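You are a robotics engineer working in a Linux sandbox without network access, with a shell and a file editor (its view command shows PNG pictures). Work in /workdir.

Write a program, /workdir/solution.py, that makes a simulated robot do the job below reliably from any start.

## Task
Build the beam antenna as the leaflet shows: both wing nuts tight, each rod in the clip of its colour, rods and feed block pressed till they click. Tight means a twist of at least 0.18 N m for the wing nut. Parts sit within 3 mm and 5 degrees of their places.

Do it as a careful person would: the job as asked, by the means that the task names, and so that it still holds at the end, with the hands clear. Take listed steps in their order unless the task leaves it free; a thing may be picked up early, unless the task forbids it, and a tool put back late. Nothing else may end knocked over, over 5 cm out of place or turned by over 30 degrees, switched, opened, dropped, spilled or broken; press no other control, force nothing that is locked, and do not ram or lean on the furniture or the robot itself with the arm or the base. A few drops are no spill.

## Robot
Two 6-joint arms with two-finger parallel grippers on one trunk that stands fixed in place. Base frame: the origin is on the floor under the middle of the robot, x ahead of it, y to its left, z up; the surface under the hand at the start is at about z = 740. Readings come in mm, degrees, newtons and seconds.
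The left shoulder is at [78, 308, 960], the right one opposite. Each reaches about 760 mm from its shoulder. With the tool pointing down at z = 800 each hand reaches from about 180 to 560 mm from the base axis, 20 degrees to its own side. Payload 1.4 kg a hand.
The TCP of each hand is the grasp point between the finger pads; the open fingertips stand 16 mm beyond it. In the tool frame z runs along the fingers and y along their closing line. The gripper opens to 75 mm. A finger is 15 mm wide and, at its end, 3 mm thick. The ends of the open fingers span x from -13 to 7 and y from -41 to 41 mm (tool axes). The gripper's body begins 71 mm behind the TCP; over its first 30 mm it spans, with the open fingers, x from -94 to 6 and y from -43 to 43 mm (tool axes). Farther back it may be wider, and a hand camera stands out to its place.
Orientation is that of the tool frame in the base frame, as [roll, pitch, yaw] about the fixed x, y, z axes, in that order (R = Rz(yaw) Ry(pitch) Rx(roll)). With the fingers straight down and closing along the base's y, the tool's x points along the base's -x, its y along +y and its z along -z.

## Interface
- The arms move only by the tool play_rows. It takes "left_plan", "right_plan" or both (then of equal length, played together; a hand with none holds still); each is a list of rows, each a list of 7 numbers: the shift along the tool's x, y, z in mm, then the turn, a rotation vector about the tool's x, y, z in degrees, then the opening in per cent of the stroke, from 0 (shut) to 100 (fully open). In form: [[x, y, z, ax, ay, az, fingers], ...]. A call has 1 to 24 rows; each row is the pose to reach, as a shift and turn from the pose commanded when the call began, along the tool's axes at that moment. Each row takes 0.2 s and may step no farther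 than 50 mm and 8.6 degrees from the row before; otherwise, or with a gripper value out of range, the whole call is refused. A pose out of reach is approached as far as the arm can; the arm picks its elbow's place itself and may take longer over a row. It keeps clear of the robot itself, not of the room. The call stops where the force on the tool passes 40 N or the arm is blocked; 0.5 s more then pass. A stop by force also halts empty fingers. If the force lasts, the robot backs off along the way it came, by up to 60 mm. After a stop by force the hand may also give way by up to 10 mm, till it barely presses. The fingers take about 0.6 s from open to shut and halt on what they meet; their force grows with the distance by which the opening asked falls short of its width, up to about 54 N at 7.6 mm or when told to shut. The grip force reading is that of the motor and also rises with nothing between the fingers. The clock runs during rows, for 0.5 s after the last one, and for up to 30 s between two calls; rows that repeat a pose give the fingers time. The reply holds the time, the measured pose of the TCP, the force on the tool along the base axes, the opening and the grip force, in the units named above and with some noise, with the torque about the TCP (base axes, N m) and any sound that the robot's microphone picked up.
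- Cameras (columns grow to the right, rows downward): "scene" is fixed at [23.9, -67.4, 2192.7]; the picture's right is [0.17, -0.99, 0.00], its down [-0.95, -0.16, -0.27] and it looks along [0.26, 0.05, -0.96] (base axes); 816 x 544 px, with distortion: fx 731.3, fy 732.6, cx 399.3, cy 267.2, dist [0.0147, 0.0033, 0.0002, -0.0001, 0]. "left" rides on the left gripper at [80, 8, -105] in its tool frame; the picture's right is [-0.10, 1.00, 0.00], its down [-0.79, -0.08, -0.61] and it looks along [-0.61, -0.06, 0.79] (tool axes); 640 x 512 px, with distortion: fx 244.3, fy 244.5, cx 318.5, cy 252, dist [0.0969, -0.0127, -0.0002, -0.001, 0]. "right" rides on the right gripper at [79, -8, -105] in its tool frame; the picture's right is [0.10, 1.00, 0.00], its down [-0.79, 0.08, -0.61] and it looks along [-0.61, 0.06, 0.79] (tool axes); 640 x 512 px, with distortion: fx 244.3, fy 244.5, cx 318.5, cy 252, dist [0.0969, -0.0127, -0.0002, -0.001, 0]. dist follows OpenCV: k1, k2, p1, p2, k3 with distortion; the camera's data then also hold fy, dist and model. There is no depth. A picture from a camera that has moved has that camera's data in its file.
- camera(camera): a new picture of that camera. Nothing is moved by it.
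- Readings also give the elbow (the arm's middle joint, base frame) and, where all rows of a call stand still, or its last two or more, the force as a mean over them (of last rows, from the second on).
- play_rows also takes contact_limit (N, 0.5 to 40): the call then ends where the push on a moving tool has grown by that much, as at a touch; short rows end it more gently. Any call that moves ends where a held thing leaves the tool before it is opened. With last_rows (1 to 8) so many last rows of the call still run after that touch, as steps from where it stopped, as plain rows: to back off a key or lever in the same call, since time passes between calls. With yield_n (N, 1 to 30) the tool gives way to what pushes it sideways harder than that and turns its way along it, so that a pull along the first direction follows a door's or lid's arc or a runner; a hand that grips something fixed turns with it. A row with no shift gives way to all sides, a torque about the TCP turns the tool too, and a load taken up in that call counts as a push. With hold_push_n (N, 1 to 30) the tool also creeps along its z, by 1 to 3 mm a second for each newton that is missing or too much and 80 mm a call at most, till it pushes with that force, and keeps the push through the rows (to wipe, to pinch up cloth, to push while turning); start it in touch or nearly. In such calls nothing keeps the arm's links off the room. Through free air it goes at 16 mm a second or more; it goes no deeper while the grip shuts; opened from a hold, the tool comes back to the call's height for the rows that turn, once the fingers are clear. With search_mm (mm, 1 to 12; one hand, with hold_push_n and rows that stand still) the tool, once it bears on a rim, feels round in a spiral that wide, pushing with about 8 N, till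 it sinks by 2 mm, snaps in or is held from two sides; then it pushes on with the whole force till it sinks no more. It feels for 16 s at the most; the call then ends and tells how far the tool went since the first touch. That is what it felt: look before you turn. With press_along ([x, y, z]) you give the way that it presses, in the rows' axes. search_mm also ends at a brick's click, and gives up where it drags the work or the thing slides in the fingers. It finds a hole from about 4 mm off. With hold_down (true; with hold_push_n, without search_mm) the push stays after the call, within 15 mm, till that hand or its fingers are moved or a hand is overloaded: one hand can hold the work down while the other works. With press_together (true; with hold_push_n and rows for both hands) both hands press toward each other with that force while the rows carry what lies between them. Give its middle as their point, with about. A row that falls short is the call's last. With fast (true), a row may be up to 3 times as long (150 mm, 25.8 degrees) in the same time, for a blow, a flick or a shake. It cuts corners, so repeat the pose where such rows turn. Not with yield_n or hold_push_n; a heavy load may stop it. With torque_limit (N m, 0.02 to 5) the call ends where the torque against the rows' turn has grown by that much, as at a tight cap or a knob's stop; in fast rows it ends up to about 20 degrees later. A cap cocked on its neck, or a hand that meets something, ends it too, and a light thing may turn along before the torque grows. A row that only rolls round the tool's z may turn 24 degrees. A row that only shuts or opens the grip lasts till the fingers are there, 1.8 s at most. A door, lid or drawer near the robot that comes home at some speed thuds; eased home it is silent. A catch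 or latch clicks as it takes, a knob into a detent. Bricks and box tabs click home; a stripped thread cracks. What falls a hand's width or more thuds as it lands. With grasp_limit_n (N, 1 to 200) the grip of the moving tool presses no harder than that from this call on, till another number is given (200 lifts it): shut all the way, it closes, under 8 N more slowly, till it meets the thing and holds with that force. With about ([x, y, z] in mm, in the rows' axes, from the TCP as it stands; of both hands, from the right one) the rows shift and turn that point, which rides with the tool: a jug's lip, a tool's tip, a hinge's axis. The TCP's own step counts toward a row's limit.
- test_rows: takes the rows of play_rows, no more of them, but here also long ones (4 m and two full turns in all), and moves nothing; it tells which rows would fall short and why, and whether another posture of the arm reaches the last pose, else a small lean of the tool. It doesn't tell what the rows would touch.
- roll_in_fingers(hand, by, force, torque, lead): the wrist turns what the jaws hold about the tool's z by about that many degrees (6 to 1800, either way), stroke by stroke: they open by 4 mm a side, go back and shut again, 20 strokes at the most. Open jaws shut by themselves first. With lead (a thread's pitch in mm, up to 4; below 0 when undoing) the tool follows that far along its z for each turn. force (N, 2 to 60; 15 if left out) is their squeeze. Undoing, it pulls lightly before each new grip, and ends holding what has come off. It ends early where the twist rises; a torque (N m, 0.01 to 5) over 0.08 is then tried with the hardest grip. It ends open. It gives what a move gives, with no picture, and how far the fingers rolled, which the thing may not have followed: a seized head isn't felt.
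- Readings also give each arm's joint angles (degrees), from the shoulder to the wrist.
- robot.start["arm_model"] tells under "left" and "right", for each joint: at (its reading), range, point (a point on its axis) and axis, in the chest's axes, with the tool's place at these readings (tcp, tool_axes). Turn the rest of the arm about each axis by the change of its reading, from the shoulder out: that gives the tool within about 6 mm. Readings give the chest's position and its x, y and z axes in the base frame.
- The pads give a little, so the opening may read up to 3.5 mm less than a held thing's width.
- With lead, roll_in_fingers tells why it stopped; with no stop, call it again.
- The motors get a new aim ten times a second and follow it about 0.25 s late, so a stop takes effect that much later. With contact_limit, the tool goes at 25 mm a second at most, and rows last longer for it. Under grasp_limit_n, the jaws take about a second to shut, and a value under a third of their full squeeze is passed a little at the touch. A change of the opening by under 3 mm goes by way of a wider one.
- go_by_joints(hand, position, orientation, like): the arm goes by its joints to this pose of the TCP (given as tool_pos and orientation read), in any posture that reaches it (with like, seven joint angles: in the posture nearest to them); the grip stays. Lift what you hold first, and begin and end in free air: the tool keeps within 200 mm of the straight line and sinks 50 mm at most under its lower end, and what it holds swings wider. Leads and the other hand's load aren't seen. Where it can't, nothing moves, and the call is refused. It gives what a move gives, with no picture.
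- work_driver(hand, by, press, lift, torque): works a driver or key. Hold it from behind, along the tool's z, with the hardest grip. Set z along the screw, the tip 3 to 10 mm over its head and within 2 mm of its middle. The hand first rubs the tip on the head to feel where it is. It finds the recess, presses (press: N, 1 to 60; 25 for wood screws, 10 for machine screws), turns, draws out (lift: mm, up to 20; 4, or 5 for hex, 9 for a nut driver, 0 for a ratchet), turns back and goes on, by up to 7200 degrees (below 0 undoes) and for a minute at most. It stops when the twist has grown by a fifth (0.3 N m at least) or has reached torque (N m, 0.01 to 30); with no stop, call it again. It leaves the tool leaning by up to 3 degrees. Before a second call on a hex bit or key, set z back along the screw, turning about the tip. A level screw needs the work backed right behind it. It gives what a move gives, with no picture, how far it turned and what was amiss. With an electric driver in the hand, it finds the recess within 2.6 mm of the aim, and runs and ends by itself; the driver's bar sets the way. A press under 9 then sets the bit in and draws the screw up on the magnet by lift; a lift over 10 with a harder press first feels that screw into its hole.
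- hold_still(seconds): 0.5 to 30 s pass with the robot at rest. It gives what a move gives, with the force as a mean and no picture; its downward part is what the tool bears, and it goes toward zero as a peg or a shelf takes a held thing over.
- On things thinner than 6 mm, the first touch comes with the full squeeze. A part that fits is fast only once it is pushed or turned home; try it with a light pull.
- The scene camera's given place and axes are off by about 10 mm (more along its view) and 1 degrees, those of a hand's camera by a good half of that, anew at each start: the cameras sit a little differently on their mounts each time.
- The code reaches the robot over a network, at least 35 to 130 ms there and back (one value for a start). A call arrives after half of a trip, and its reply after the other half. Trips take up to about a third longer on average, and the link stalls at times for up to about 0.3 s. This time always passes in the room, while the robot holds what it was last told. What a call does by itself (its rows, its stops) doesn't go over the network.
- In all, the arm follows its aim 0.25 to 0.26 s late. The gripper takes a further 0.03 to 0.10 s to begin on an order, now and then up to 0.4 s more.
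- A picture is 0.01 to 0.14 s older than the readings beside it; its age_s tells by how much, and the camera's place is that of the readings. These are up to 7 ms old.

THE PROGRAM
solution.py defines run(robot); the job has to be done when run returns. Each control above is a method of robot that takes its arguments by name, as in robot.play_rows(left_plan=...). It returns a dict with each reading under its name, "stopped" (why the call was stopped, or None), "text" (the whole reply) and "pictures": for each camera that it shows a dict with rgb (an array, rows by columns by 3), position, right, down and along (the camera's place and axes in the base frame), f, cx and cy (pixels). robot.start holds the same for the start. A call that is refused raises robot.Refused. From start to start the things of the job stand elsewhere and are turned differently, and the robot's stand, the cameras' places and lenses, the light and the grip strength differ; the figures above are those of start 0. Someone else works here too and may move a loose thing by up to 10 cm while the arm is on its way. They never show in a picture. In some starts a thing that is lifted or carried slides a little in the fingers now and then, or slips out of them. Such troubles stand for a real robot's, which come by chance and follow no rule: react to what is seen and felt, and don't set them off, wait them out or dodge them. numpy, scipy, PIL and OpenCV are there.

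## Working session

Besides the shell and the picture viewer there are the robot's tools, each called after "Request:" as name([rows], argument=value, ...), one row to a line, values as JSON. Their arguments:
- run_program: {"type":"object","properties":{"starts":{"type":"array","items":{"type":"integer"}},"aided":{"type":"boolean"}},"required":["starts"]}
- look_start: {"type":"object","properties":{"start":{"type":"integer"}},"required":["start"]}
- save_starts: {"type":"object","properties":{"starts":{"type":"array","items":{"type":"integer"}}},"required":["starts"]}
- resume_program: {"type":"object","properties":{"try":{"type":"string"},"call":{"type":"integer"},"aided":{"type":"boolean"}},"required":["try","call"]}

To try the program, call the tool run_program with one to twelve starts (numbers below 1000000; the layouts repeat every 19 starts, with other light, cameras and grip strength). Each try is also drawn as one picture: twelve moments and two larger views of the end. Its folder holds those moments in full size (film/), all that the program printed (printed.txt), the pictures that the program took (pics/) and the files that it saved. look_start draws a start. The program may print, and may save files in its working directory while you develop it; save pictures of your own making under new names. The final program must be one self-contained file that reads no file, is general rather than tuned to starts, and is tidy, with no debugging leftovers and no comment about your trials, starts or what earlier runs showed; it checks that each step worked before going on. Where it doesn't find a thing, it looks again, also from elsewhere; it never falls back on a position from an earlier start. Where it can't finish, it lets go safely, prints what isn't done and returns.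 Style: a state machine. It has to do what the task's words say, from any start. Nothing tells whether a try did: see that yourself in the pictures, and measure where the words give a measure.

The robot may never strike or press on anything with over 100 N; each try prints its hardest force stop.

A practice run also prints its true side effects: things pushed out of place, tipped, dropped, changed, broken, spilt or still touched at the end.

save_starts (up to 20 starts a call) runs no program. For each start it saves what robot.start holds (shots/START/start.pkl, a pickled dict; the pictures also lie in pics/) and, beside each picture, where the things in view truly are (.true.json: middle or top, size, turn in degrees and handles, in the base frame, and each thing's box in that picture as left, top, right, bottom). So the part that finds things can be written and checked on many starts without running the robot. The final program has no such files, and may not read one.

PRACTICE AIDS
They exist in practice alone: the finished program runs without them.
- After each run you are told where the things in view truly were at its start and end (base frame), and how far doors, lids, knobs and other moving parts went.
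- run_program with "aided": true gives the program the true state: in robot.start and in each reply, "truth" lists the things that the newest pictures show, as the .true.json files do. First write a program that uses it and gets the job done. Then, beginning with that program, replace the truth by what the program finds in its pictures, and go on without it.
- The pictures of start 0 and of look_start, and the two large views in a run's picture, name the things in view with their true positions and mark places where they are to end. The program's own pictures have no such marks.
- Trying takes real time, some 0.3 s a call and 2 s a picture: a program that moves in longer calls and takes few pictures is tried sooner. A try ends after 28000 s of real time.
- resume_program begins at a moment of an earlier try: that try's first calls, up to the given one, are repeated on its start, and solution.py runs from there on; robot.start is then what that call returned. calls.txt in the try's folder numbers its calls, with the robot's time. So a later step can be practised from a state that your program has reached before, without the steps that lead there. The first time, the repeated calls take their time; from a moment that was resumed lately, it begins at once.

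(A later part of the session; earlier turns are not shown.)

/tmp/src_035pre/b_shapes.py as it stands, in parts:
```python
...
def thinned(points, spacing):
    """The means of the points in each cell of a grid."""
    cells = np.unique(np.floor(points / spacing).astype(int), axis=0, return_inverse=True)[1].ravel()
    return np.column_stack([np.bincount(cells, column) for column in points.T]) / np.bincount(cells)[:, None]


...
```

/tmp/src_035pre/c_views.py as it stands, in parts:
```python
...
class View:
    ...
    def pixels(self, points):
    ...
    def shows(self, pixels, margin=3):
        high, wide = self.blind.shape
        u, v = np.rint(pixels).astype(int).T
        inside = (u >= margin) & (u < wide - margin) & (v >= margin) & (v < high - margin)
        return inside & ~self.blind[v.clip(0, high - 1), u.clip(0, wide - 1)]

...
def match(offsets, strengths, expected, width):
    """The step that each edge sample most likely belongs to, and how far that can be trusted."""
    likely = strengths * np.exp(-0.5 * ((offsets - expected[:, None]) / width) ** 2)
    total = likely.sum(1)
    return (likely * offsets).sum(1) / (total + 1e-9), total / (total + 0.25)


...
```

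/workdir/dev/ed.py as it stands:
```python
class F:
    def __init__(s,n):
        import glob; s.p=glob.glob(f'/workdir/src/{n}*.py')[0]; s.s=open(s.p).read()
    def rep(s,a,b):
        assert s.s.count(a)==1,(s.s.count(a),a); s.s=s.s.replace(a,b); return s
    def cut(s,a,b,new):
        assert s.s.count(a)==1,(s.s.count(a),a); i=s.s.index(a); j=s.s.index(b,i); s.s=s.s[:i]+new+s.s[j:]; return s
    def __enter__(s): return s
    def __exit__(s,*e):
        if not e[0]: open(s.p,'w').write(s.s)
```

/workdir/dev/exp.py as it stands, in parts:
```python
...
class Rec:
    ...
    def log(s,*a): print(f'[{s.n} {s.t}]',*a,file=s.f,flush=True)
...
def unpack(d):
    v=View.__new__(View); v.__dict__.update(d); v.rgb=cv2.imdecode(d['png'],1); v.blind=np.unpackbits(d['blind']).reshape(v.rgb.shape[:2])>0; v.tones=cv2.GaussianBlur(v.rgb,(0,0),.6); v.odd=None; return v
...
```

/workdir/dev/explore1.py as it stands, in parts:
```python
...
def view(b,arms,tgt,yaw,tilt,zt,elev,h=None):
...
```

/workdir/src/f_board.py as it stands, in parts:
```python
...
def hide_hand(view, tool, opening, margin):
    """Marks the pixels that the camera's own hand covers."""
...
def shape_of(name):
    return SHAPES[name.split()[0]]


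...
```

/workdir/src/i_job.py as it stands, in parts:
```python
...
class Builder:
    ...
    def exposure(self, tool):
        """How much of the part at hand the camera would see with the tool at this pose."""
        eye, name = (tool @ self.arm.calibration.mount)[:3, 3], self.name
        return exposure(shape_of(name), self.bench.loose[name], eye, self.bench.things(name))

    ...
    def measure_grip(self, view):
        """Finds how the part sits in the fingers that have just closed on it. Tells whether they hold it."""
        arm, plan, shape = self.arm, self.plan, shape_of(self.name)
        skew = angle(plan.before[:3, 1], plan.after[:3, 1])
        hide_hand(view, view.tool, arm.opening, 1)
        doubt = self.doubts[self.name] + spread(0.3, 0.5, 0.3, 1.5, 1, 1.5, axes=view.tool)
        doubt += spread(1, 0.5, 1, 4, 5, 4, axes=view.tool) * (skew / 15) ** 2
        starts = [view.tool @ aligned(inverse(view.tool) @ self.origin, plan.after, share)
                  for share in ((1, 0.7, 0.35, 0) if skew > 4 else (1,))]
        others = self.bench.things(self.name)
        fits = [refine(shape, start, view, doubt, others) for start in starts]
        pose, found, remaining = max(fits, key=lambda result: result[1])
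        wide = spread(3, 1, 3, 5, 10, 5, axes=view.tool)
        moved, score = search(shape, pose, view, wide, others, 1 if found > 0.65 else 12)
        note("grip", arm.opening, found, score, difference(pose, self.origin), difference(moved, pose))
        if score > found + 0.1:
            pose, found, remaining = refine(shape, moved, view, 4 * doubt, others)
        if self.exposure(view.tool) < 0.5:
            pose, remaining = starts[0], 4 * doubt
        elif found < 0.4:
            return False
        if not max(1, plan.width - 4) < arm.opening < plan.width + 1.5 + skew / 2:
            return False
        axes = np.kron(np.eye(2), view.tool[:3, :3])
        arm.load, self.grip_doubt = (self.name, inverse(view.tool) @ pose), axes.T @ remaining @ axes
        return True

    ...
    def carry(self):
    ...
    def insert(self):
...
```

```bash
cd /workdir; cat dev/exp.py | head -60; cat > dev/t60.py <<'EOF'
from exp import *
import re,glob,os
for run in sorted(glob.glob('/workdir/runs/03[0356]_*')):
    if not os.path.exists(run+'/log.txt') or not os.path.exists(run+'/views.pkl'): continue
    grips={}
    for l in open(run+'/log.txt'):
        m=re.match(r'\[(\d+) [\d.]+\]\s+grip ([\d.]+) ([\d.]+) ([\d.]+)',l)
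        if m: grips[int(m[1])]=tuple(map(float,m.groups()[1:]))
    with open(run+'/views.pkl','rb') as f:
        while True:
            try: d=pickle.load(f)
            except EOFError: break
            N=d['note']
            if N['n'] in grips and N['name'] in N['loose']:
                o,found,score=grips[N['n']]
                v=unpack(d); hide_hand(v,v.tool,o,1)
                sh=shape_of(N['name']); pose=N['loose'][N['name']]
                share=v.shows(v.pixels(carry(pose,thinned(sh.cloud,2.5)))).mean()
                if share<0.45 or found<0.5: print(os.path.basename(run),N['n'],N['name'],o,found,score,round(share,2))
EOF
cd dev; time python t60.py
```

```text
"""harness for experiments"""
from load import *
import traceback
class Rec:
    """records the calls"""
    def __init__(s,robot): s.r=robot; s.start=robot.start; s.Refused=robot.Refused; s.n=0; s.f=open('log.txt','w'); s.calls=[]; s.truth=robot.start.get('truth'); s.t=0
    def __getattr__(s,name):
        def call(**k):
            r=getattr(s.r,name)(**k); s.n+=1; s.t=r.get('t',s.t)
            if r.get('truth'): s.truth=r['truth']
            s.calls.append((name,k,{a:b for a,b in r.items() if a!='pictures'})); return r
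        return call
    def log(s,*a): print(f'[{s.n} {s.t}]',*a,file=s.f,flush=True)
    def save(s): pickle.dump(s.calls,open('calls.pkl','wb'))
def down(p,yaw=0,tilt=0,side=0): return shift(p)@turn(yaw*Z)@turn(-tilt*Y)@turn(side*X)@np.diag([-1.,1,-1,1])
def pack(v):
    return dict(png=cv2.imencode('.png',v.rgb)[1],lens=v.lens,dist=v.dist,pose=v.pose,blind=np.packbits(v.blind),**{k:getattr(v,k) for k in('found','tool','surprise','note','doubt') if hasattr(v,k)})
def unpack(d):
    v=View.__new__(View); v.__dict__.update(d); v.rgb=cv2.imdecode(d['png'],1); v.blind=np.unpackbits(d['blind']).reshape(v.rgb.shape[:2])>0; v.tones=cv2.GaussianBlur(v.rgb,(0,0),.6); v.odd=None; return v
def loadviews(run):
    out=[]
    with open(f'/workdir/runs/{run}/views.pkl','rb') as f:
        while True:
            try: out.append(unpack(pickle.load(f)))
            except EOFError: return out
def keep(v,note=None):
    v.note=note
    with open('views.pkl','ab') as f: pickle.dump(pack(v),f)
    return v
def wrapper(f):
    def run(robot):
        R=Rec(robot)
        try: f(R)
        except Exception: R.log(traceback.format_exc()); print(traceback.format_exc()[-600:])
        R.save(); print('cpu',round(time.process_time()),'t',R.t)
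    return run
def checkpoint(R,name,arms,**more):
    rob={h:a.robot for h,a in arms.items()}
    for a in arms.values(): a.robot=None; a.reply={k:v for k,v in a.reply.items() if k!='pictures'}
    pickle.dump((R.n,arms,more),open(f'/workdir/dev/cp_{name}.pkl','wb')); print('checkpoint',name,R.n)
    for h,a in arms.items(): a.robot=rob[h]
def restore(R,name):
    n,arms,more=pickle.load(open(f'/workdir/dev/cp_{name}.pkl','rb')); R.n=n
    for a in arms.values(): a.robot=R
    return arms,more
def things(R):
    """bench poses (upright parts) from the truth"""
    T={}
    for t in R.start['truth']: T.setdefault(t['name'],[]).append(t)
    b=np.array(T['antenna boom'][0]['centre'])*[1,1,0]; out={}
    for k,L in T.items():
        n=k.split()[0] if 'rod' in k else {'mast bracket':'bracket','wing nut':'nut','purple feed block':'feed'}.get(k)
        for i,t in enumerate(L):
            if n: out[n+(str(i) if n=='nut' else '')]=shift(np.array(t['centre'])-b)@turn(t['yaw']*Z)@shift(0,0,-t['size'][2]/2)
    return out,b
def tell(R,name,b):
    return [((np.array(t['centre'])-b).tolist(),t['yaw'],t['tilt']) for t in R.truth if name in t['name']]
def said(r): return {k:v for k,v in r.items() if not k.startswith(('left_','right_','chest','truth','text','pictures','left joints','right joints'))}
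def grasp(c,closing,tilt,depth):
    """tool pose in the part frame"""
030_start58 38 brown 4.6 0.6 0.6 0.35
030_start58 556 white 4.9 0.5 0.6 0.36
030_start58 624 feed 19.1 0.34 0.68 0.81
030_start58 687 red 26.7 0.47 0.8 0.95
030_start59 86 nut 1 30.7 0.46 0.77 0.87
030_start59 550 feed 29.1 0.47 0.67 0.81
030_start61 53 nut 2 1.8 0.0 0.0 0.73
030_start62 404 feed 19.2 0.49 0.64 0.82
030_start62 533 yellow 4.5 0.29 0.54 0.26
030_start63 451 red 4.8 0.34 0.55 0.32
030_start63 543 orange 26.7 0.38 0.76 0.95
030_start65 606 green 27.0 0.38 0.76 0.95
030_start66 38 nut 1 1.9 0.27 0.38 0.02
030_start66 47 nut 1 1.9 0.15 0.51 0.0
030_start67 85 nut 1 30.8 0.0 0.0 0.87
030_start67 499 white 26.9 0.41 0.68 0.97
030_start67 610 brown 26.5 0.45 0.81 0.94
035_start83 460 feed 29.1 0.38 0.63 0.85
035_start86 59 nut 1 0.0 0.16 0.21 0.86
035_start86 317 nut 2 30.8 0.0 0.0 0.9
035_start86 541 feed 29.0 0.49 0.72 0.85
035_start86 610 brown 26.6 0.39 0.79 0.95
035_start88 41 nut 1 1.9 0.0 0.0 0.71
035_start89 375 nut 1 30.8 0.45 0.62 0.89
035_start91 36 yellow 4.8 0.69 0.68 0.38
035_start91 787 yellow 26.9 0.46 0.77 0.95
035_start92 41 nut 1 2.0 0.0 0.0 0.32
036_start86 38 nut 2 1.8 0.36 0.45 1.0
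036_start86 58 nut 2 2.1 0.35 0.0 0.06
036_start86 72 nut 2 2.1 0.0 0.0 0.0
036_start88 41 nut 1 1.9 0.0 0.0 0.67
036_start91 39 yellow 4.8 0.69 0.7 0.41
036_start92 45 nut 1 0.0 0.0 0.0 0.43
036_start92 100 nut 1 2.0 0.0 0.0 0.73
real	0m7.396s
user	0m4.837s
sys	0m1.744s
```

```bash
cd /workdir; for r in "030_start61 53" "030_start67 85" "035_start86 317" "035_start88 41" "035_start92 41" "036_start88 41" "036_start92 100" "030_start66 38"; do set -- $r; echo "== $r"; awk -v n=$2 '{s=$1; gsub(/\[/,"",s); if (s+0>=n-6 && s+0<=n+14) print}' runs/$1/log.txt | grep -v "arrived\| look " | cut -c1-190 | head -12; done
```

```text
== 030_start61 53
[51 133.2]    at grasp [-0.31 -0.49  0.33  0.06  0.1   0.13] [-4.3  2.  -0.5]
[53 134.8]    grip 1.8 0.0 0.0 [-2.67 -1.71 -0.05  0.77 -1.72 16.07] [0. 0. 0. 0. 0. 0.]
[53 134.8]    lift out 1 [ 0.  0. 26.]
[54 136.9] == CARRY nut 2 cpu 68
[55 136.9]    load 0.48 0.52 1.8 [ 0.01  0.35 -0.67 -1.47  0.68  3.73] [ -0.81   0.18  -4.13   3.45 -36.35   1.14]
[55 136.9]    destination 1.68 False [-78.75  51.9  752.  ]
[55 136.9]    lift out 1 [ 0.  0. 26.]
[57 145.1] == PUT_DOWN nut 2 cpu 70
[58 145.1]    load 0.54 0.53 1.8 [ 0.15 -0.25 -0.37  0.5   0.22 -2.54] [ 0.64  0.02 -1.47 -0.06 -1.53 -0.24]
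[60 148.5]    put [-0.63 -0.73  0.36 -0.1   0.04 -0.34] [-0.7 -0.9  2.7]
[63 151.9]    follow nut 2 0.68 0.67 [-0.29 -0.22 -0.01 -0.01 -0.09  0.56] [-0.19 -0.29  0.05 -0.1  -0.92  0.84]
[63 151.9] == CHOOSE  cpu 71
== 030_start67 85
[79 160.5]    follow nut 1 0.73 0.74 [-0.43 -0.08 -0.02 -0.   -0.03  0.09] [-0.49 -0.    0.12  0.08 -0.71  0.41]
[83 165.4]    at grasp [ 0.69  0.07 -0.02 -0.2  -0.04 -0.1 ] [-0.9  1.6  0. ]
[85 167.0]    grip 30.8 0.0 0.0 [-0.06 -0.74  0.   -0.07  0.01 -0.12] [0. 0. 0. 0. 0. 0.]
[85 167.0]    lift out 1 [ 0.  0. 26.]
[86 168.9] == CARRY nut 1 cpu 46
[87 168.9]    load 0.68 0.69 30.8 [-0.23 -0.25 -0.03  0.56 -0.81 -0.66] [-0.75 -0.12  0.51  0.19 -2.72 -0.16]
[87 168.9]    destination -0.22 True [  0.16 218.4  797.27]
[88 172.7] == START_NUT nut 1 cpu 46
[89 172.7]    load 0.71 0.73 30.8 [-0.08 -0.07  0.07 -0.24 -0.09 -0.  ] [-0.22 -0.09  0.35 -0.01  0.38  0.08]
[91 174.8]    load 0.68 0.68 30.8 [-0.01  0.06  0.07 -0.11 -0.17  0.5 ] [-0.25 -0.    0.37 -0.22 -0.96  0.2 ]
[93 176.9]    tap 1 [ 0.79 -0.13  0.  ] [-0.  0.] [-1.62  0.65 -0.67 -0.1   0.02  0.05] [-1.4  0.8  4.1] False
[93 176.9] == START_NUT nut 1 cpu 47
== 035_start86 317
[315 572.8]    at grasp [-0.17 -0.58  0.94  0.06 -0.13 -0.08] [0.3 1.3 0.9]
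[317 574.4]    grip 30.8 0.0 0.0 [-0.02 -0.25 -0.    0.01 -0.    0.05] [0. 0. 0. 0. 0. 0.]
[317 574.4] == LIFT nut 2 cpu 82
[317 574.4]    lift out 1 [ 0.  0. 26.]
[318 576.4] == CARRY nut 2 cpu 82
[319 576.4]    load 0.68 0.69 30.8 [-0.2  -0.25 -0.04  0.2  -0.28  0.02] [-0.32 -0.22  0.04  0.06 -0.81 -0.01]
[319 576.4]    destination -0.23 True [  0.18 162.71 797.22]
[320 579.9] == START_NUT nut 2 cpu 83
[321 579.9]    load 0.63 0.64 30.8 [ 0.09  0.01  0.   -0.21  0.18 -0.07] [ 0.69  0.01 -0.81  0.05  1.91 -0.13]
[323 582.3]    load 0.59 0.6 30.8 [-0.02 -0.04  0.04  0.57  0.17  0.25] [-0.23 -0.03  0.49  0.22  0.98  0.01]
[325 584.7]    tap 1 [ 0.76 -0.24  0.  ] [-0.  0.] [-0.65 -0.67 -0.73 -0.18  0.34  0.17] [-1.6  0.6  4.5] False
[326 587.0]    started 150 [-1.27  0.31 -0.53 -0.32 -0.13  0.6 ] [0.2 0.9 2. ] [-0.22  0.05  0.09]
== 035_start88 41
[39 90.9]    at grasp [ 0.18 -0.34  0.44  0.04  0.11 -0.03] [-0.1  0.7 -0.1]
[41 92.5]    grip 1.9 0.0 0.0 [ -0.42  -3.92   0.48 -12.92   1.83   3.57] [0. 0. 0. 0. 0. 0.]
[41 92.5] == LIFT nut 1 cpu 32
[41 92.5]    lift out 1 [ 0.  0. 26.]
[42 94.6] == CARRY nut 1 cpu 32
[43 94.6]    load 0.52 0.68 1.9 [-1.79 -0.32 -1.11  1.5  -2.55  1.93] [-0.84  0.1  -3.45  0.06  7.39  0.15]
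[43 94.6]    destination 1.34 False [-152.54  206.24  752.  ]
[44 98.9] == PUT_DOWN nut 1 cpu 33
[45 98.9]    load 0.57 0.73 1.9 [-0.54  0.54  0.15 -1.01 -6.3   0.52] [ 1.16  0.29 -2.3  -0.45  7.95 -0.35]
[45 98.9] == CARRY nut 1 cpu 33
[46 98.9]    load 0.74 0.74 1.9 [ 0.06  0.02 -0.09 -0.03  0.05 -0.03] [ 0.54  0.19 -0.86 -0.32  0.01 -0.26]
[46 98.9]    destination 1.45 False [-152.54  206.24  752.  ]
== 035_start92 41
[35 94.1]    follow nut 1 0.61 0.6 [-0.5  -0.09 -0.09  0.01 -0.01  0.21] [-1.48  0.03 -0.05  0.11  0.41  0.56]
[39 99.3]    at grasp [ 0.71 -0.11  0.66  0.07 -0.03  0.01] [-3.4 -1.9  1.1]
[41 100.8]    grip 2.0 0.0 0.0 [ 0.9   4.97  0.4   7.86 -2.4  12.2 ] [0. 0. 0. 0. 0. 0.]
[41 100.8] == LIFT nut 1 cpu 56
[41 100.8]    lift out 1 [ 0.  0. 26.]
[42 102.8] == CARRY nut 1 cpu 56
[43 102.8]    load 0.66 0.69 2.0 [-0.76 -0.23 -0.44  0.48 -0.16 -0.23] [-0.98 -0.12 -0.44  0.04 -1.89 -0.04]
[43 102.8]    destination 1.83 False [-105.47  233.42  752.  ]
[44 107.0] == PUT_DOWN nut 1 cpu 57
[45 107.0]    load 0.64 0.64 2.0 [ 0.1  -0.16 -0.04  0.22  0.11 -0.06] [ 0.56 -0.11 -0.64  0.02  1.14 -0.01]
[47 110.2]    put [-0.54 -1.63  1.2  -0.43  0.1   0.02] [-0.5 -1.6  1.2]
[50 113.5]    follow nut 1 0.65 0.67 [ 0.48 -0.03  0.02  0.05  0.03 -0.48] [ 0.87  0.28 -0.1   0.55  0.44 -0.69]
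== 036_start88 41
[39 88.7]    at grasp [-0.28  0.23  0.08 -0.09  0.07  0.05] [-0.6  0.1  0.8]
[41 90.3]    grip 1.9 0.0 0.0 [ -0.24  -1.39  -0.12 -12.66   1.83   4.19] [0. 0. 0. 0. 0. 0.]
[41 90.3] == LIFT nut 1 cpu 30
[41 90.3]    lift out 1 [ 0.  0. 26.]
[42 92.3] == CARRY nut 1 cpu 30
[43 92.3]    load 0.67 0.71 1.9 [-0.89  0.15 -1.47 -1.54  2.23  2.09] [ 1.09  0.18 -4.13 -0.23  6.48  0.09]
[43 92.3]    destination 1.4 False [-152.54  206.24  752.  ]
[44 96.6] == PUT_DOWN nut 1 cpu 31
[45 96.6]    load 0.72 0.75 1.9 [ 0.88 -0.14 -0.69  0.47  3.85 -1.  ] [ 1.89  0.08 -2.18  0.06  4.39 -0.17]
[47 100.1]    put [-1.45  1.9  -0.72  0.32  0.55  0.38] [-0.4  1.6  3.9]
[50 103.5]    follow nut 1 0.72 0.71 [ 0.03  0.52 -0.02 -0.02  0.01  0.7 ] [ 0.02  0.66  0.03 -0.38 -0.05  0.81]
[50 103.5] == CHOOSE  cpu 31
== 036_start92 100
[94 191.9]    follow nut 1 0.71 0.72 [-0.07 -0.03  0.   -0.03 -0.08  0.19] [-0.01 -0.09  0.07 -0.35 -0.81  0.23]
[98 197.1]    at grasp [ 0.35  0.84  0.4   0.08 -0.17  0.14] [ 0.  -0.1  1.2]
[100 198.6]    grip 2.0 0.0 0.0 [ 0.63  2.    0.15  8.26 -2.54 -0.81] [0. 0. 0. 0. 0. 0.]
[100 198.6] == LIFT nut 1 cpu 72
[100 198.6]    lift out 1 [ 0.  0. 26.]
[101 200.6] == CARRY nut 1 cpu 72
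[102 200.6]    load 0.62 0.64 2.0 [-1.63 -0.11 -0.76 -0.41 -0.12  0.52] [-1.84 -0.17 -0.78 -0.06 -0.76  0.07]
[102 200.6]    destination 1.65 False [-152.51   65.76  752.  ]
[102 200.6]    lift out 1 [ 0.  0. 26.]
[104 206.7] == PUT_DOWN nut 1 cpu 72
[105 206.7]    load 0.59 0.61 2.0 [-0.14 -0.08 -0.1   0.75 -0.08 -0.36] [ 0.33 -0.04 -0.99  0.12 -0.26 -0.1 ]
[107 210.1]    put [-0.63 -0.05  0.73 -0.24  0.08  0.07] [-0.8 -1.6  6. ]
== 030_start66 38
[33 82.2]    follow nut 1 0.64 0.64 [-0.43  0.57 -0.07  0.02 -0.08 -0.27] [-0.55  0.86  0.07  0.26 -1.32 -0.63]
[36 86.8]    at grasp [ 0.39 -0.01  0.13  0.18 -0.16 -0.35] [-0.3  0.4  0.4]
[38 88.4]    grip 1.9 0.27 0.38 [ 1.9   3.33  0.12  5.22 -3.92  5.53] [ 0.03  0.24 -0.76 -0.81 -0.9  -0.05]
[41 92.3]    follow nut 1 0.33 0.61 [ 0.38  0.58 -0.02 -1.22  0.85 -1.55] [ 0.66  3.53  1.36 -0.61 -2.42  5.75]
[41 92.3] == CHOOSE  cpu 34
[41 92.3]    plan nut 1 3.29 left 2.6 16.0 True 35.48
[41 92.3] == PICK nut 1 cpu 36
[43 97.3]    follow nut 1 0.61 0.6 [-0.04 -0.09 -0.02  0.36  0.48  0.03] [-0.51  0.09  0.06  0.76  1.63  0.22]
[45 100.5]    at grasp [ 0.25 -0.59  0.79  0.12 -0.11 -0.27] [-2.4 -0.1 -0.6]
[47 102.1]    grip 1.9 0.15 0.51 [ 1.25  2.44  0.14 11.29 -6.7   2.95] [  1.63  -0.43  -1.22  -7.32 -15.36  -0.61]
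[47 102.1]    lift out 1 [ 0.  0. 26.]
[48 104.1] == CARRY nut 1 cpu 37
```

```bash
cd /workdir; python - <<'EOF'
import sys; sys.path.insert(0,'dev')
from ed import F
with F('i_job') as f:
    f.rep("""        if self.exposure(view.tool) < 0.5:
            pose, remaining = starts[0], 4 * doubt
""","""        beside_fingers = view.shows(view.pixels(carry(starts[0], thinned(shape.cloud, 2.5)))).mean()
        if self.exposure(view.tool) < 0.5 or beside_fingers < 0.15:
            pose, remaining = starts[0], 4 * doubt
""")
EOF
grep -v "arrived\| look " runs/036_start92/log.txt | cut -c1-170 | sed -n 1,175p
```

```text
[0 0] == LOCATE None cpu 1
[2 7.0] == SURVEY None cpu 5
[28 50.2]    leaflet 0.91 [173.9  -16.42 744.58] -1.28
[28 50.2]    seen brown 0.78 0.1 [166.87 320.15 750.87] 1.99
[28 50.2]    seen blue 0.77 0.34 [ -27.63 -339.06  763.42] 1.8
[28 50.2]    seen feed 0.75 0.29 [ -98.83 -301.09  766.99] 1.51
[28 50.2]    seen green 0.75 0.36 [ 10.33 338.13 767.11] 0.8
[28 50.2]    seen yellow 0.75 0.22 [-167.85 -334.78  763.72] 0.66
[28 50.2]    seen red 0.74 0.08 [  10.65 -338.16  766.97] 0.44
[28 50.2]    seen bracket 0.74 0.32 [-178.77  -56.04  757.71] 0.57
[28 50.2]    seen orange 0.72 0.32 [-72.94 131.01 763.58] 0.28
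[28 50.2]    seen black 0.72 0.32 [-60.02 337.96 767.36] 1.09
[28 50.2]    seen white 0.65 0.31 [-111.8  -242.06  767.96] 0.17
[28 50.2]    seen nut 1 0.6 0.28 [ 84.85  81.83 760.77] 2.19
[28 50.2]    seen nut 2 0.56 0.26 [ -47.01 -196.03  761.59] 1.13
[28 50.2] == SEEK  cpu 58
[32 86.3]    seen nut 2 0.64 0.24 [ -46.95 -196.11  761.51] 1.46
[32 86.3] == SEEK  cpu 59
[32 86.3] == CHOOSE  cpu 59
[32 86.3]    plan nut 1 3.34 right 2.6 16.0 True 46.35
[32 86.3] == PICK nut 1 cpu 60
[35 94.1]    follow nut 1 0.6 0.6 [-0.58  0.22 -0.09  0.02 -0.01 -0.46] [-1.65  0.42  0.04  0.42  0.09 -0.57]
[43 104.0]    at grasp [-0.41  0.6  -0.58  0.26 -0.61 -0.13] [ 1.1  0.5 -0.6]
[45 105.5]    grip 0.0 0.0 0.0 [ 0.83  4.33  0.31  7.64 -2.31 11.66] [0. 0. 0. 0. 0. 0.]
[49 111.0]    follow nut 1 0.08 0.29 [-1.58 -0.44 -0.32  0.93  1.53 -2.42] [ -7.92 -12.5   -0.61   0.39  -0.37  11.14]
[49 111.0]    LOST nut 1 [ 84.79  81.79 752.  ]
[49 111.0] == SEEK  cpu 61
[49 111.0]    truth ([-47.0, -196.0, 762.0], 65.0, 0) ([49.0, 1.0, 762.0], 163.0, 0)
[54 118.7]    seen nut 1 0.71 0.23 [ 48.41   0.88 761.84] 0.82
[54 118.7] == SEEK  cpu 62
[54 118.7]    truth ([-47.0, -196.0, 762.0], 65.0, 0) ([49.0, 1.0, 762.0], 163.0, 0)
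[54 118.7] == CHOOSE  cpu 62
[54 118.7]    truth ([-47.0, -196.0, 762.0], 65.0, 0) ([49.0, 1.0, 762.0], 163.0, 0)
[54 118.7]    plan brown 3.33 left 6 16.0 True 41.49
[54 118.7] == PICK brown cpu 62
[59 132.1]    follow brown 0.71 0.72 [-0.49  0.09 -0.27 -0.1   0.04  0.19] [-0.15  0.25 -0.71 -0.22 -0.18  0.1 ]
[61 135.4]    at grasp [ 0.79  0.2   0.46  0.09  0.11 -0.17] [-2.5  0.5  0.6]
[63 137.0]    grip 4.7 0.63 0.74 [ 1.3   0.17  0.56 -3.73 -0.76  3.15] [ 0.99  1.07 -1.18  0.2  -0.45  0.24]
[63 137.0] == LIFT brown cpu 63
[63 137.0]    lift out 1 [ 0.  0. 26.]
[64 139.5] == CARRY brown cpu 63
[65 139.5]    load 0.81 0.81 4.7 [-0.08 -0.03  0.1   0.19 -0.19  0.04] [-0.22 -0.02  0.25  0.14 -0.5   0.11]
[65 139.5]    destination 2.0 False [-172.99  194.23  752.  ]
[65 139.5]    lift out 1 [ 0.  0. 26.]
[67 147.6] == PUT_DOWN brown cpu 66
[68 147.6]    load 0.72 0.73 4.7 [-0.2  -0.1   0.22  0.52 -0.04  0.12] [-0.5  -0.09  0.59  0.34 -0.32  0.29]
[70 150.7]    put [ 0.9  -1.75 -0.61 -0.41  0.19 -0.27] [-1.4  0.1  1.6]
[73 154.1]    follow brown 0.73 0.75 [-1.66 -0.86 -0.13 -0.04 -0.04 -0.37] [-1.43 -0.85 -0.59  0.11  0.15 -0.35]
[73 154.1] == CHOOSE  cpu 66
[73 154.1]    truth ([-174.0, 191.0, 764.0], -32.0, 0)
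[73 154.1]    plan bracket 1.03 right 18.5 30.5 False 50.0
[73 154.1] == PICK bracket cpu 67
[78 166.4]    follow bracket 0.73 0.74 [ 0.26  0.14  0.08  0.28 -0.01  0.28] [ 0.66  1.01  0.03  1.01 -0.05  1.12]
[80 169.3]    at grasp [ 0.19  0.13 -0.67 -0.42  0.31 -0.17] [0.  0.3 2.4]
[82 170.9]    grip 16.9 0.71 0.85 [ 1.35 -0.34  0.21  0.47 -0.1  -0.13] [ 0.02 -1.07 -2.38 -7.63  2.72  1.02]
[82 170.9] == LIFT bracket cpu 67
[82 170.9]    lift out 1 [ 0.  0. 26.]
[83 172.9] == CARRY bracket cpu 67
[84 172.9]    load 0.87 0.86 16.9 [ 0.11  0.05 -0.23 -0.07  0.03 -0.05] [ 1.    0.   -0.62  0.05  1.85  0.04]
[84 172.9]    destination inf True [ -0.1  189.05 785.63]
[85 176.4] == PUT_DOWN bracket cpu 69
[86 176.4]    load 0.83 0.82 16.9 [ 0.05  0.07 -0.1   0.19 -0.05  0.11] [ 0.24  0.15 -0.41  0.1  -0.11  0.08]
[88 179.6]    put [ 0.09  0.81  0.57  0.31 -0.04  0.08] [-1.6 -0.9  1.4]
[91 182.7]    follow bracket 0.64 0.87 [ 1.43  0.41  0.16  0.1   0.11 -1.09] [ 0.48  1.01 -1.35 -4.51  1.99  1.58]
[91 182.7] == CHOOSE  cpu 69
[91 182.7]    truth ([-178.0, -54.0, 758.0], 159.0, 0)
[91 182.7]    plan nut 1 3.04 right 2.6 12.0 True 33.35
[91 182.7] == PICK nut 1 cpu 71
[94 191.9]    follow nut 1 0.71 0.72 [-0.07 -0.03  0.   -0.03 -0.08  0.19] [-0.01 -0.09  0.07 -0.35 -0.81  0.23]
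[98 197.1]    at grasp [ 0.35  0.84  0.4   0.08 -0.17  0.14] [ 0.  -0.1  1.2]
[100 198.6]    grip 2.0 0.0 0.0 [ 0.63  2.    0.15  8.26 -2.54 -0.81] [0. 0. 0. 0. 0. 0.]
[100 198.6] == LIFT nut 1 cpu 72
[100 198.6]    lift out 1 [ 0.  0. 26.]
[101 200.6] == CARRY nut 1 cpu 72
[102 200.6]    load 0.62 0.64 2.0 [-1.63 -0.11 -0.76 -0.41 -0.12  0.52] [-1.84 -0.17 -0.78 -0.06 -0.76  0.07]
[102 200.6]    destination 1.65 False [-152.51   65.76  752.  ]
[102 200.6]    lift out 1 [ 0.  0. 26.]
[104 206.7] == PUT_DOWN nut 1 cpu 72
[105 206.7]    load 0.59 0.61 2.0 [-0.14 -0.08 -0.1   0.75 -0.08 -0.36] [ 0.33 -0.04 -0.99  0.12 -0.26 -0.1 ]
[107 210.1]    put [-0.63 -0.05  0.73 -0.24  0.08  0.07] [-0.8 -1.6  6. ]
[110 213.2]    follow nut 1 0.69 0.69 [ 0.1  -0.64 -0.02  0.04 -0.02 -2.76] [ 0.2  -0.5  -0.08  0.46 -0.17 -3.19]
[110 213.2] == CHOOSE  cpu 73
[110 213.2]    truth ([-47.0, -196.0, 762.0], 65.0, 0) ([-153.0, 66.0, 762.0], -122.0, 0)
[110 213.2]    plan bracket 0.93 left 18.5 30.5 False 45.02
[110 213.2] == PICK bracket cpu 74
[110 213.2]    lift out 1 [ 0.  0. 26.]
[117 229.5]    follow bracket 0.36 0.71 [-0.01  0.45 -0.03 -0.14  0.03  0.42] [-0.74  0.42  1.63  3.48 -1.63 -2.67]
[117 229.5] == CHOOSE  cpu 74
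[117 229.5]    truth ([-178.0, -54.0, 758.0], 159.0, 0)
[117 229.5]    plan bracket 1.2 left 18.5 30.5 False 51.11
[117 229.5] == PICK bracket cpu 75
[119 232.4]    follow bracket 0.74 0.74 [-0.04  0.29  0.07  0.05  0.01 -0.04] [ 0.38  1.35  0.35  0.18 -0.01 -0.41]
[128 243.6]    at grasp [-0.05  1.47 -1.45  0.23 -0.11 -0.08] [-0.4  0.   1.4]
[130 245.1]    grip 16.9 0.6 0.73 [ 0.85 -0.35 -0.4  -0.08 -0.18  0.34] [-0.23 -0.13 -3.33  9.35 -3.74  1.96]
[130 245.1] == LIFT bracket cpu 76
[130 245.1]    lift out 1 [ 0.  0. 26.]
[131 247.8] == CARRY bracket cpu 76
[132 247.8]    load 0.64 0.8 16.9 [ 0.03 -0.03 -0.02 -0.02 -0.01 -0.  ] [ 1.64  0.4  -1.61  0.1   2.04 -0.1 ]
[132 247.8]    destination inf False None
[133 251.2] == PUT_DOWN bracket cpu 77
[134 251.2]    load 0.25 0.82 16.9 [ 0.01  0.03  0.21 -0.02 -0.1   0.02] [1.68 0.18 0.89 0.05 0.91 0.02]
[136 255.0]    put [ 2.86 -2.26 16.2   0.46  0.36  0.95] [-1.9  1.3  6.6]
[139 258.3]    follow bracket 0.66 0.7 [-0.73 -0.88  0.08 -0.31  0.05 -0.39] [-1.2  -2.31  0.02 -1.    0.1   0.61]
[139 258.3] == CHOOSE  cpu 77
[139 258.3]    truth ([-177.0, -58.0, 758.0], 159.0, 0)
[139 258.3]    plan bracket 1.49 right 18.5 30.5 False 0.31
[139 258.3] == PICK bracket cpu 78
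[139 258.3]    lift out 1 [ 0.  0. 26.]
[146 275.2]    follow bracket 0.78 0.79 [-1.03 -2.   -0.21 -0.09  0.13 -1.38] [-1.13 -2.12  0.03 -0.2  -0.47 -1.74]
[149 279.3]    at grasp [ 0.89  0.39 -0.56  0.15 -0.35  0.01] [-0.9  0.1  4.1]
[151 280.9]    grip 17.5 0.76 0.77 [ 0.81 -0.31  0.18  0.18 -0.17 -0.19] [-0.15 -0.18  0.44 -0.12 -0.81 -0.44]
[151 280.9] == LIFT bracket cpu 79
[151 280.9]    lift out 1 [ 0.  0. 26.]
[152 282.9] == CARRY bracket cpu 79
[153 282.9]    load 0.72 0.73 17.5 [-0.04  0.01 -0.12  0.2  -0.15  0.14] [ 0.06  0.02 -0.42  0.39 -0.4   0.26]
[153 282.9]    destination 1.49 False [-177.93  -10.83  752.  ]
[154 286.5] == PUT_DOWN bracket cpu 79
[155 286.5]    load 0.76 0.76 17.5 [-0.02  0.03 -0.16  0.06 -0.21  0.06] [ 0.1   0.02 -0.58  0.17 -0.78  0.16]
[157 289.9]    put [-1.66 -1.04  1.03 -0.22  0.52 -0.05] [-1.2 -0.2  1.5]
[160 293.0]    follow bracket 0.79 0.78 [ 0.73 -1.35 -0.01  0.01 -0.01  0.09] [ 0.78 -1.35  0.05  0.04  0.12  0.15]
[160 293.0] == CHOOSE  cpu 80
[160 293.0]    truth ([-179.0, -13.0, 758.0], -141.0, 0)
[160 293.0]    plan bracket 0.4 left 18.5 30.5 False 29.99
[160 293.0] == PICK bracket cpu 80
[166 308.3]    follow bracket 0.67 0.69 [ 0.03 -0.06  0.14 -0.13 -0.26  0.08] [-0.22  0.03  0.43 -0.04 -1.22  1.06]
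[170 314.0]    at grasp [ 0.75  0.62 -0.15  0.3  -0.05 -0.02] [-1.1 -0.7  0.1]
[172 315.5]    grip 16.9 0.67 0.68 [-0.4  -0.39  0.05 -0.21 -0.2   0.18] [-0.03 -0.12  0.   -0.07 -0.27  0.24]
[172 315.5] == LIFT bracket cpu 81
[172 315.5]    lift out 1 [ 0.  0. 26.]
[173 317.5] == CARRY bracket cpu 81
[174 317.5]    load 0.66 0.68 16.9 [-0.1  -0.04  0.   -0.08 -0.04 -0.05] [-0.27 -0.    0.16 -0.21 -0.16 -0.11]
[174 317.5]    destination -1.98 True [  0.52 189.   785.7 ]
[175 321.2] == INSERT bracket cpu 81
[175 321.2]    truth ([2.0, 187.0, 823.0], -91.0, 1)
[176 321.2]    load 0.64 0.67 16.9 [-0.05 -0.   -0.01 -0.    0.05 -0.03] [-0.04 -0.06 -0.06 -0.12  0.1  -0.14]
[178 323.5]    load 0.64 0.66 16.9 [-0.02 -0.02  0.02 -0.1   0.05 -0.07] [-0.02 -0.06  0.   -0.23  0.07 -0.17]
[180 326.5]    tap 1 [ 0.72 -0.34  0.  ] [-0.  0.] [ 0.4   0.26  0.64  0.04 -0.28  0.1 ] [-1.9 -0.1  1.8] False
[180 326.5] == PRESS bracket cpu 82
[181 327.8]    press 3 [-0.73  0.62  0.21  0.35 -0.11 -0.04] [-2.2  0.   2.2] False
[185 332.3]    offset bracket 0.64 [-0.08  1.16  0.57 -1.16 -0.74 -1.86]
[185 332.3] == CHOOSE  cpu 83
[185 332.3]    truth ([1.0, 189.0, 792.0], -91.0, 0)
```

```bash
cd /workdir; cat dev/t18.py; grep -h "plan bracket" runs/03[0-6]*/log.txt | awk '{print $NF}' | sort -n | uniq -c | awk '{printf "%s:%s ", $2,$1}'
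```

```text
import re
from t14 import *
def sim(bench,arms,G,n,coming=(),away=None):
    out=''
    for hop in range(4):
        r=Route(G[kind_of(n)],bench,n,[],coming,away); p=r.pick()
        if not np.isfinite(p.cost): return out+'!pick',False
        fetch=p.before is not p.after and not np.allclose(p.before,p.after) or p.width<7
        out+=f"{p.cost:.1f}{p.arm.side[0]}{'F' if fetch else ''}{p.width:.0f}/{tilts(bench.loose[n]@p.before):.0f}e{p.arm.solve(bench.loose[n]@p.before)[0,2]:.0f}"
        p.arm.opening=p.width-1; d=r.destination(p.arm,inverse(p.after),bench.loose[n],.4+hop*.7)[1:]
        if d[0] is None: return out+'!dest',False
        if d[1]: return out+f">{tilts(d[0]@p.after):.0f}e{p.arm.solve(d[0]@p.after)[0,2]:.0f}",True
        P=d[0]; k=kind_of(n); best=settled(k,P)
        bench.loose[n]=best; out+=f"@{P[0,3]:.0f},{P[1,3]:.0f}{'s' if best[2,2]<.5 else ''} "
        if coming or away is not None: return out,True
    return out+'!loop',False
if __name__=='__main__':
  for s in map(int,sys.argv[1:]):
    bench,arms=setup(s); t0=time.time(); G={k:Grasps(k,arms) for k in RESTS}; out=[]
    for i,n in enumerate(ORDER):
        for j,o in enumerate(ORDER[i+1:],i+1):
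            P=bench.loose[o]
            if i and norm((P-bench.boom@seats(n)[0])[:2,3])>280: continue
            g=G[kind_of(o)]; now=g.gripping(P,bench.obstacles(o)).min(); ob=bench.obstacles(o,upcoming(bench,[n])); then=g.gripping(P,ob).min()+(np.inf if covered(o,P,ob,SKY) else 0)
            if then>2 or then>now+.8: out.append(f"[{o}:{now:.1f}>{then:.1f} {sim(bench,arms,G,o,ORDER[i:j])[0]}]")
        o,ok=sim(bench,arms,G,n)
        if not ok or '@' in o or float(o[:3])>1.5 or min(map(int,re.findall(r'e(\d+)',o)))<50: out.append(f"{n}:{o}")
        bench.mount(n,seats(n)[0]@shift(0,0,-6.2*('nut' in n)))
    print(s,round(time.time()-t0),*out,flush=True)
0.0:10 0.07:1 0.15:1 0.18:1 0.31:1 0.96:1 1.17:1 1.35:1 1.37:1 1.86:1 1.95:1 4.86:1 4.88:1 7.58:1 7.64:1 7.92:1 10.0:3 10.17:1 11.05:1 19.79:1 19.8:1 19.99:1 20.0:12 20.15:1 20.16:3 20.17:2 20.18:2 20.19:3 20.2:1 20.22:1 20.26:1 25.1:1 29.74:1 29.81:1 29.99:1 30.0:11 30.17:1 30.22:2 30.23:1 30.25:4 30.26:3 30.3:1 31.36:1 34.8:1 38.83:1 40.0:3 45.02:1 47.42:1 50.0:2 50.76:1 51.11:1 179.87:12 
```

```bash
cd /workdir; grep -H "plan bracket" runs/03[0-6]*/log.txt | awk '$NF>38' | cut -c1-140 | head -30; for r in $(grep -l "plan bracket" runs/03[0-6]*/log.txt); do awk '/plan bracket/{p=$0} /grip 1[678]\.|grip 3[345]\./{if(p!=""){split(p,a," "); if (a[length(a)]>28) print FILENAME, a[length(a)], a[7], $0; p=""}}' $r; done | cut -c1-200
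```

```text
runs/035_start88/log.txt:[53 108.5]    plan bracket 0.65 right 18.5 30.5 False 40.0
runs/035_start88/log.txt:[454 605.3]    plan bracket inf left 18.5 30.5 False 179.87
runs/035_start88/log.txt:[454 605.3]    plan bracket inf left 18.5 30.5 False 179.87
runs/035_start88/log.txt:[454 605.3]    plan bracket inf left 18.5 30.5 False 179.87
runs/035_start88/log.txt:[454 605.3]    plan bracket inf left 18.5 30.5 False 179.87
runs/035_start88/log.txt:[454 605.3]    plan bracket inf left 18.5 30.5 False 179.87
runs/035_start88/log.txt:[454 605.3]    plan bracket inf left 18.5 30.5 False 179.87
runs/035_start88/log.txt:[454 605.3]    plan bracket inf left 18.5 30.5 False 179.87
runs/035_start88/log.txt:[454 605.3]    plan bracket inf left 18.5 30.5 False 179.87
runs/035_start88/log.txt:[454 605.3]    plan bracket inf left 18.5 30.5 False 179.87
runs/035_start88/log.txt:[454 605.3]    plan bracket inf left 18.5 30.5 False 179.87
runs/035_start88/log.txt:[454 605.3]    plan bracket inf left 18.5 30.5 False 179.87
runs/035_start88/log.txt:[454 605.3]    plan bracket inf left 18.5 30.5 False 179.87
runs/035_start88/log.txt:[559 810.4]    plan bracket 5.98 left 35.8 47.8 False 38.83
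runs/035_start88/log.txt:[596 864.4]    plan bracket 6.41 right 35.8 47.8 False 50.76
runs/035_start88/log.txt:[638 954.0]    plan bracket 6.22 right 35.8 47.8 False 47.42
runs/035_start92/log.txt:[68 146.3]    plan bracket 1.03 right 18.5 30.5 False 50.0
runs/035_start92/log.txt:[92 184.0]    plan bracket 1.32 left 18.5 30.5 False 40.0
runs/036_start88/log.txt:[50 103.5]    plan bracket 0.65 right 18.5 30.5 False 40.0
runs/036_start92/log.txt:[73 154.1]    plan bracket 1.03 right 18.5 30.5 False 50.0
runs/036_start92/log.txt:[110 213.2]    plan bracket 0.93 left 18.5 30.5 False 45.02
runs/036_start92/log.txt:[117 229.5]    plan bracket 1.2 left 18.5 30.5 False 51.11
runs/030_start58/log.txt 30.0 18.5 [60 126.7]    grip 17.1 0.76 0.76 [ 0.65 -0.31  0.28 -0.28  0.02  0.32] [ 0.05  0.3   0.24 -0.26 -0.15  0.4 ]
runs/030_start59/log.txt 30.0 18.5 [63 143.2]    grip 16.9 0.69 0.68 [ 0.13  0.43  0.11  0.06 -0.34  0.04] [-0.04 -0.43  0.02  0.82 -0.58  1.56]
runs/031_start39/log.txt 30.0 18.5 [80 206.3]    grip 17.0 0.71 0.7 [-0.08 -0.11  0.19 -0.21 -0.06  0.23] [-0.16 -0.24 -0.05 -0.27  0.09 -0.02]
runs/031_start39/log.txt 30.0 18.5 [103 242.7]    grip 17.0 0.65 0.7 [ 1.42 -0.17  0.62  0.15 -0.23  0.53] [-0.04 -0.34  0.1  -0.34 -0.54  0.54]
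runs/031_start40/log.txt 30.0 18.5 [60 148.4]    grip 16.9 0.68 0.69 [ 0.16  0.47  0.04 -0.03 -0.35 -0.09] [-0.12 -0.22  0.09  0.53 -0.43  0.88]
runs/031_start40/log.txt 31.36 18.5 [156 372.8]    grip 17.1 0.64 0.65 [ 0.08 -0.45  0.3   0.3   0.5   0.22] [ 0.09  0.02 -0.    0.05  0.05  0.07]
runs/031_start42/log.txt 34.8 18.5 [144 325.1]    grip 17.4 0.51 0.55 [0.2  0.37 0.12 0.6  0.24 0.02] [-0.5   0.05 -0.66  0.06  6.13  0.21]
runs/035_start78/log.txt 30.0 18.5 [79 190.3]    grip 17.1 0.74 0.74 [ 0.05 -0.23  0.16  0.21 -0.21 -0.  ] [-0.02 -0.04  0.05  0.13 -0.15  0.27]
runs/035_start78/log.txt 29.81 18.5 [170 327.2]    grip 17.1 0.72 0.71 [ 0.07 -0.09  0.12  0.34 -0.17 -0.06] [ 0.22 -0.1   0.01  0.44  0.49  1.05]
runs/035_start78/log.txt 30.22 18.5 [236 415.1]    grip 17.1 0.75 0.74 [ 0.26  0.21 -0.   -0.31  0.11 -0.23] [-0.34  0.09  0.16  0.34 -0.35  0.79]
runs/035_start78/log.txt 29.74 18.5 [353 585.5]    grip 17.1 0.74 0.75 [ 0.84  0.03  0.31  0.13 -0.03 -0.01] [-0.14 -0.43  0.31  0.05 -0.31 -0.42]
runs/035_start88/log.txt 40.0 18.5 [70 135.6]    grip 17.0 0.68 0.67 [ 0.65  0.01  0.27 -0.24 -0.06  0.22] [-0.07  0.17  0.15 -0.14 -0.07  0.08]
runs/035_start92/log.txt 50.0 18.5 [83 170.6]    grip 17.1 0.68 0.85 [ 2.06 -0.59  0.12  0.57 -0.33  0.12] [ 0.07 -2.69 -2.22 -7.77  2.67 -0.15]
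runs/035_start92/log.txt 40.0 18.5 [104 206.4]    grip 16.9 0.64 0.66 [-0.1   0.32  0.49 -0.5   0.   -0.01] [ 0.07  0.5   0.23 -0.23 -0.09  0.37]
runs/035_start92/log.txt 30.17 18.5 [153 270.7]    grip 17.1 0.69 0.69 [ 0.15 -0.11  0.26  0.13  0.07  0.11] [ 0.09 -0.05  0.05  0.36 -0.09  0.5 ]
runs/035_start92/log.txt 30.25 18.5 [213 340.9]    grip 16.9 0.7 0.71 [ 0.02 -0.44  0.25  0.36 -0.01  0.39] [-0.46 -0.29  0.31  0.27  0.15  0.4 ]
runs/035_start92/log.txt 30.0 18.5 [273 418.5]    grip 16.9 0.68 0.7 [ 0.22 -1.1   0.34  0.42 -0.13  0.46] [-0.53 -0.28  0.38  0.34  0.08  0.56]
runs/035_start92/log.txt 30.26 18.5 [331 490.1]    grip 17.1 0.69 0.7 [-0.07 -0.06  0.28  0.34 -0.01  0.38] [-0.37 -0.23  0.27  0.26  0.11  0.47]
runs/035_start92/log.txt 30.26 18.5 [396 570.2]    grip 17.1 0.68 0.68 [ 0.58 -1.4   0.42  0.23  0.13  0.36] [ 0.07 -0.09  0.1   0.35 -0.15  0.52]
runs/035_start92/log.txt 30.0 18.5 [412 594.6]    grip 16.9 0.68 0.67 [ 0.41 -0.88  0.2   0.23 -0.04  0.37] [ 0.1  -0.16  0.04  0.49 -0.    0.78]
runs/035_start92/log.txt 30.26 18.5 [469 671.2]    grip 16.9 0.69 0.7 [ 0.05 -0.24  0.31  0.28 -0.01  0.27] [-0.22 -0.32  0.22  0.5   0.09  0.76]
runs/035_start96/log.txt 30.0 18.5 [63 142.9]    grip 17.2 0.68 0.68 [ 0.43 -0.37  0.18 -0.04  0.35 -0.17] [ 0.06 -0.23  0.04 -0.24  0.42 -0.66]
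runs/035_start96/log.txt 30.25 18.5 [93 187.0]    grip 17.2 0.68 0.69 [-0.18 -0.03  0.14 -0.17 -0.1   0.21] [-0.2   0.21  0.16  0.04 -0.36  0.61]
runs/035_start96/log.txt 30.25 18.5 [138 247.1]    grip 17.2 0.69 0.71 [ 0.01  0.05  0.1  -0.14 -0.05 -0.02] [-0.16  0.25  0.19 -0.05 -0.26  0.36]
runs/035_start96/log.txt 30.25 18.5 [188 310.0]    grip 17.2 0.66 0.66 [-0.08  0.02  0.09 -0.21 -0.15  0.08] [ 0.02  0.11  0.09 -0.25  0.14 -0.34]
runs/035_start96/log.txt 30.3 18.5 [272 417.1]    grip 17.2 0.68 0.69 [ 0.08 -0.13 -0.01  0.03 -0.22 -0.08] [ 0.02 -0.26  0.1   0.61  0.09  0.9 ]
runs/035_start96/log.txt 30.22 18.5 [344 504.6]    grip 17.2 0.64 0.67 [ 0.61  0.15  0.17 -0.12 -0.   -0.1 ] [-0.01 -0.01  0.08 -0.24 -0.14  0.07]
runs/035_start96/log.txt 30.23 18.5 [398 576.1]    grip 17.2 0.68 0.68 [ 0.16  0.05  0.17 -0.19 -0.1   0.07] [-0.16  0.29  0.22 -0.04 -0.28  0.41]
runs/036_start78/log.txt 30.0 18.5 [76 194.2]    grip 17.1 0.74 0.75 [ 0.21  0.56  0.11  0.1  -0.35  0.07] [-0.11  0.11  0.12 -0.37 -0.03 -0.58]
runs/036_start88/log.txt 40.0 18.5 [64 127.1]    grip 17.0 0.68 0.72 [ 0.47  0.09  0.25 -0.35 -0.03  0.35] [ 0.09  0.37  0.21 -0.22  0.3  -0.85]
runs/036_start92/log.txt 50.0 18.5 [82 170.9]    grip 16.9 0.71 0.85 [ 1.35 -0.34  0.21  0.47 -0.1  -0.13] [ 0.02 -1.07 -2.38 -7.63  2.72  1.02]
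runs/036_start92/log.txt 51.11 18.5 [130 245.1]    grip 16.9 0.6 0.73 [ 0.85 -0.35 -0.4  -0.08 -0.18  0.34] [-0.23 -0.13 -3.33  9.35 -3.74  1.96]
runs/036_start92/log.txt 29.99 18.5 [172 315.5]    grip 16.9 0.67 0.68 [-0.4  -0.39  0.05 -0.21 -0.2   0.18] [-0.03 -0.12  0.   -0.07 -0.27  0.24]
runs/036_start96/log.txt 30.0 18.5 [64 147.4]    grip 17.2 0.67 0.7 [ 0.32 -0.27  0.23 -0.2   0.    0.2 ] [-0.14  0.18  0.19 -0.37 -0.34  0.67]
```

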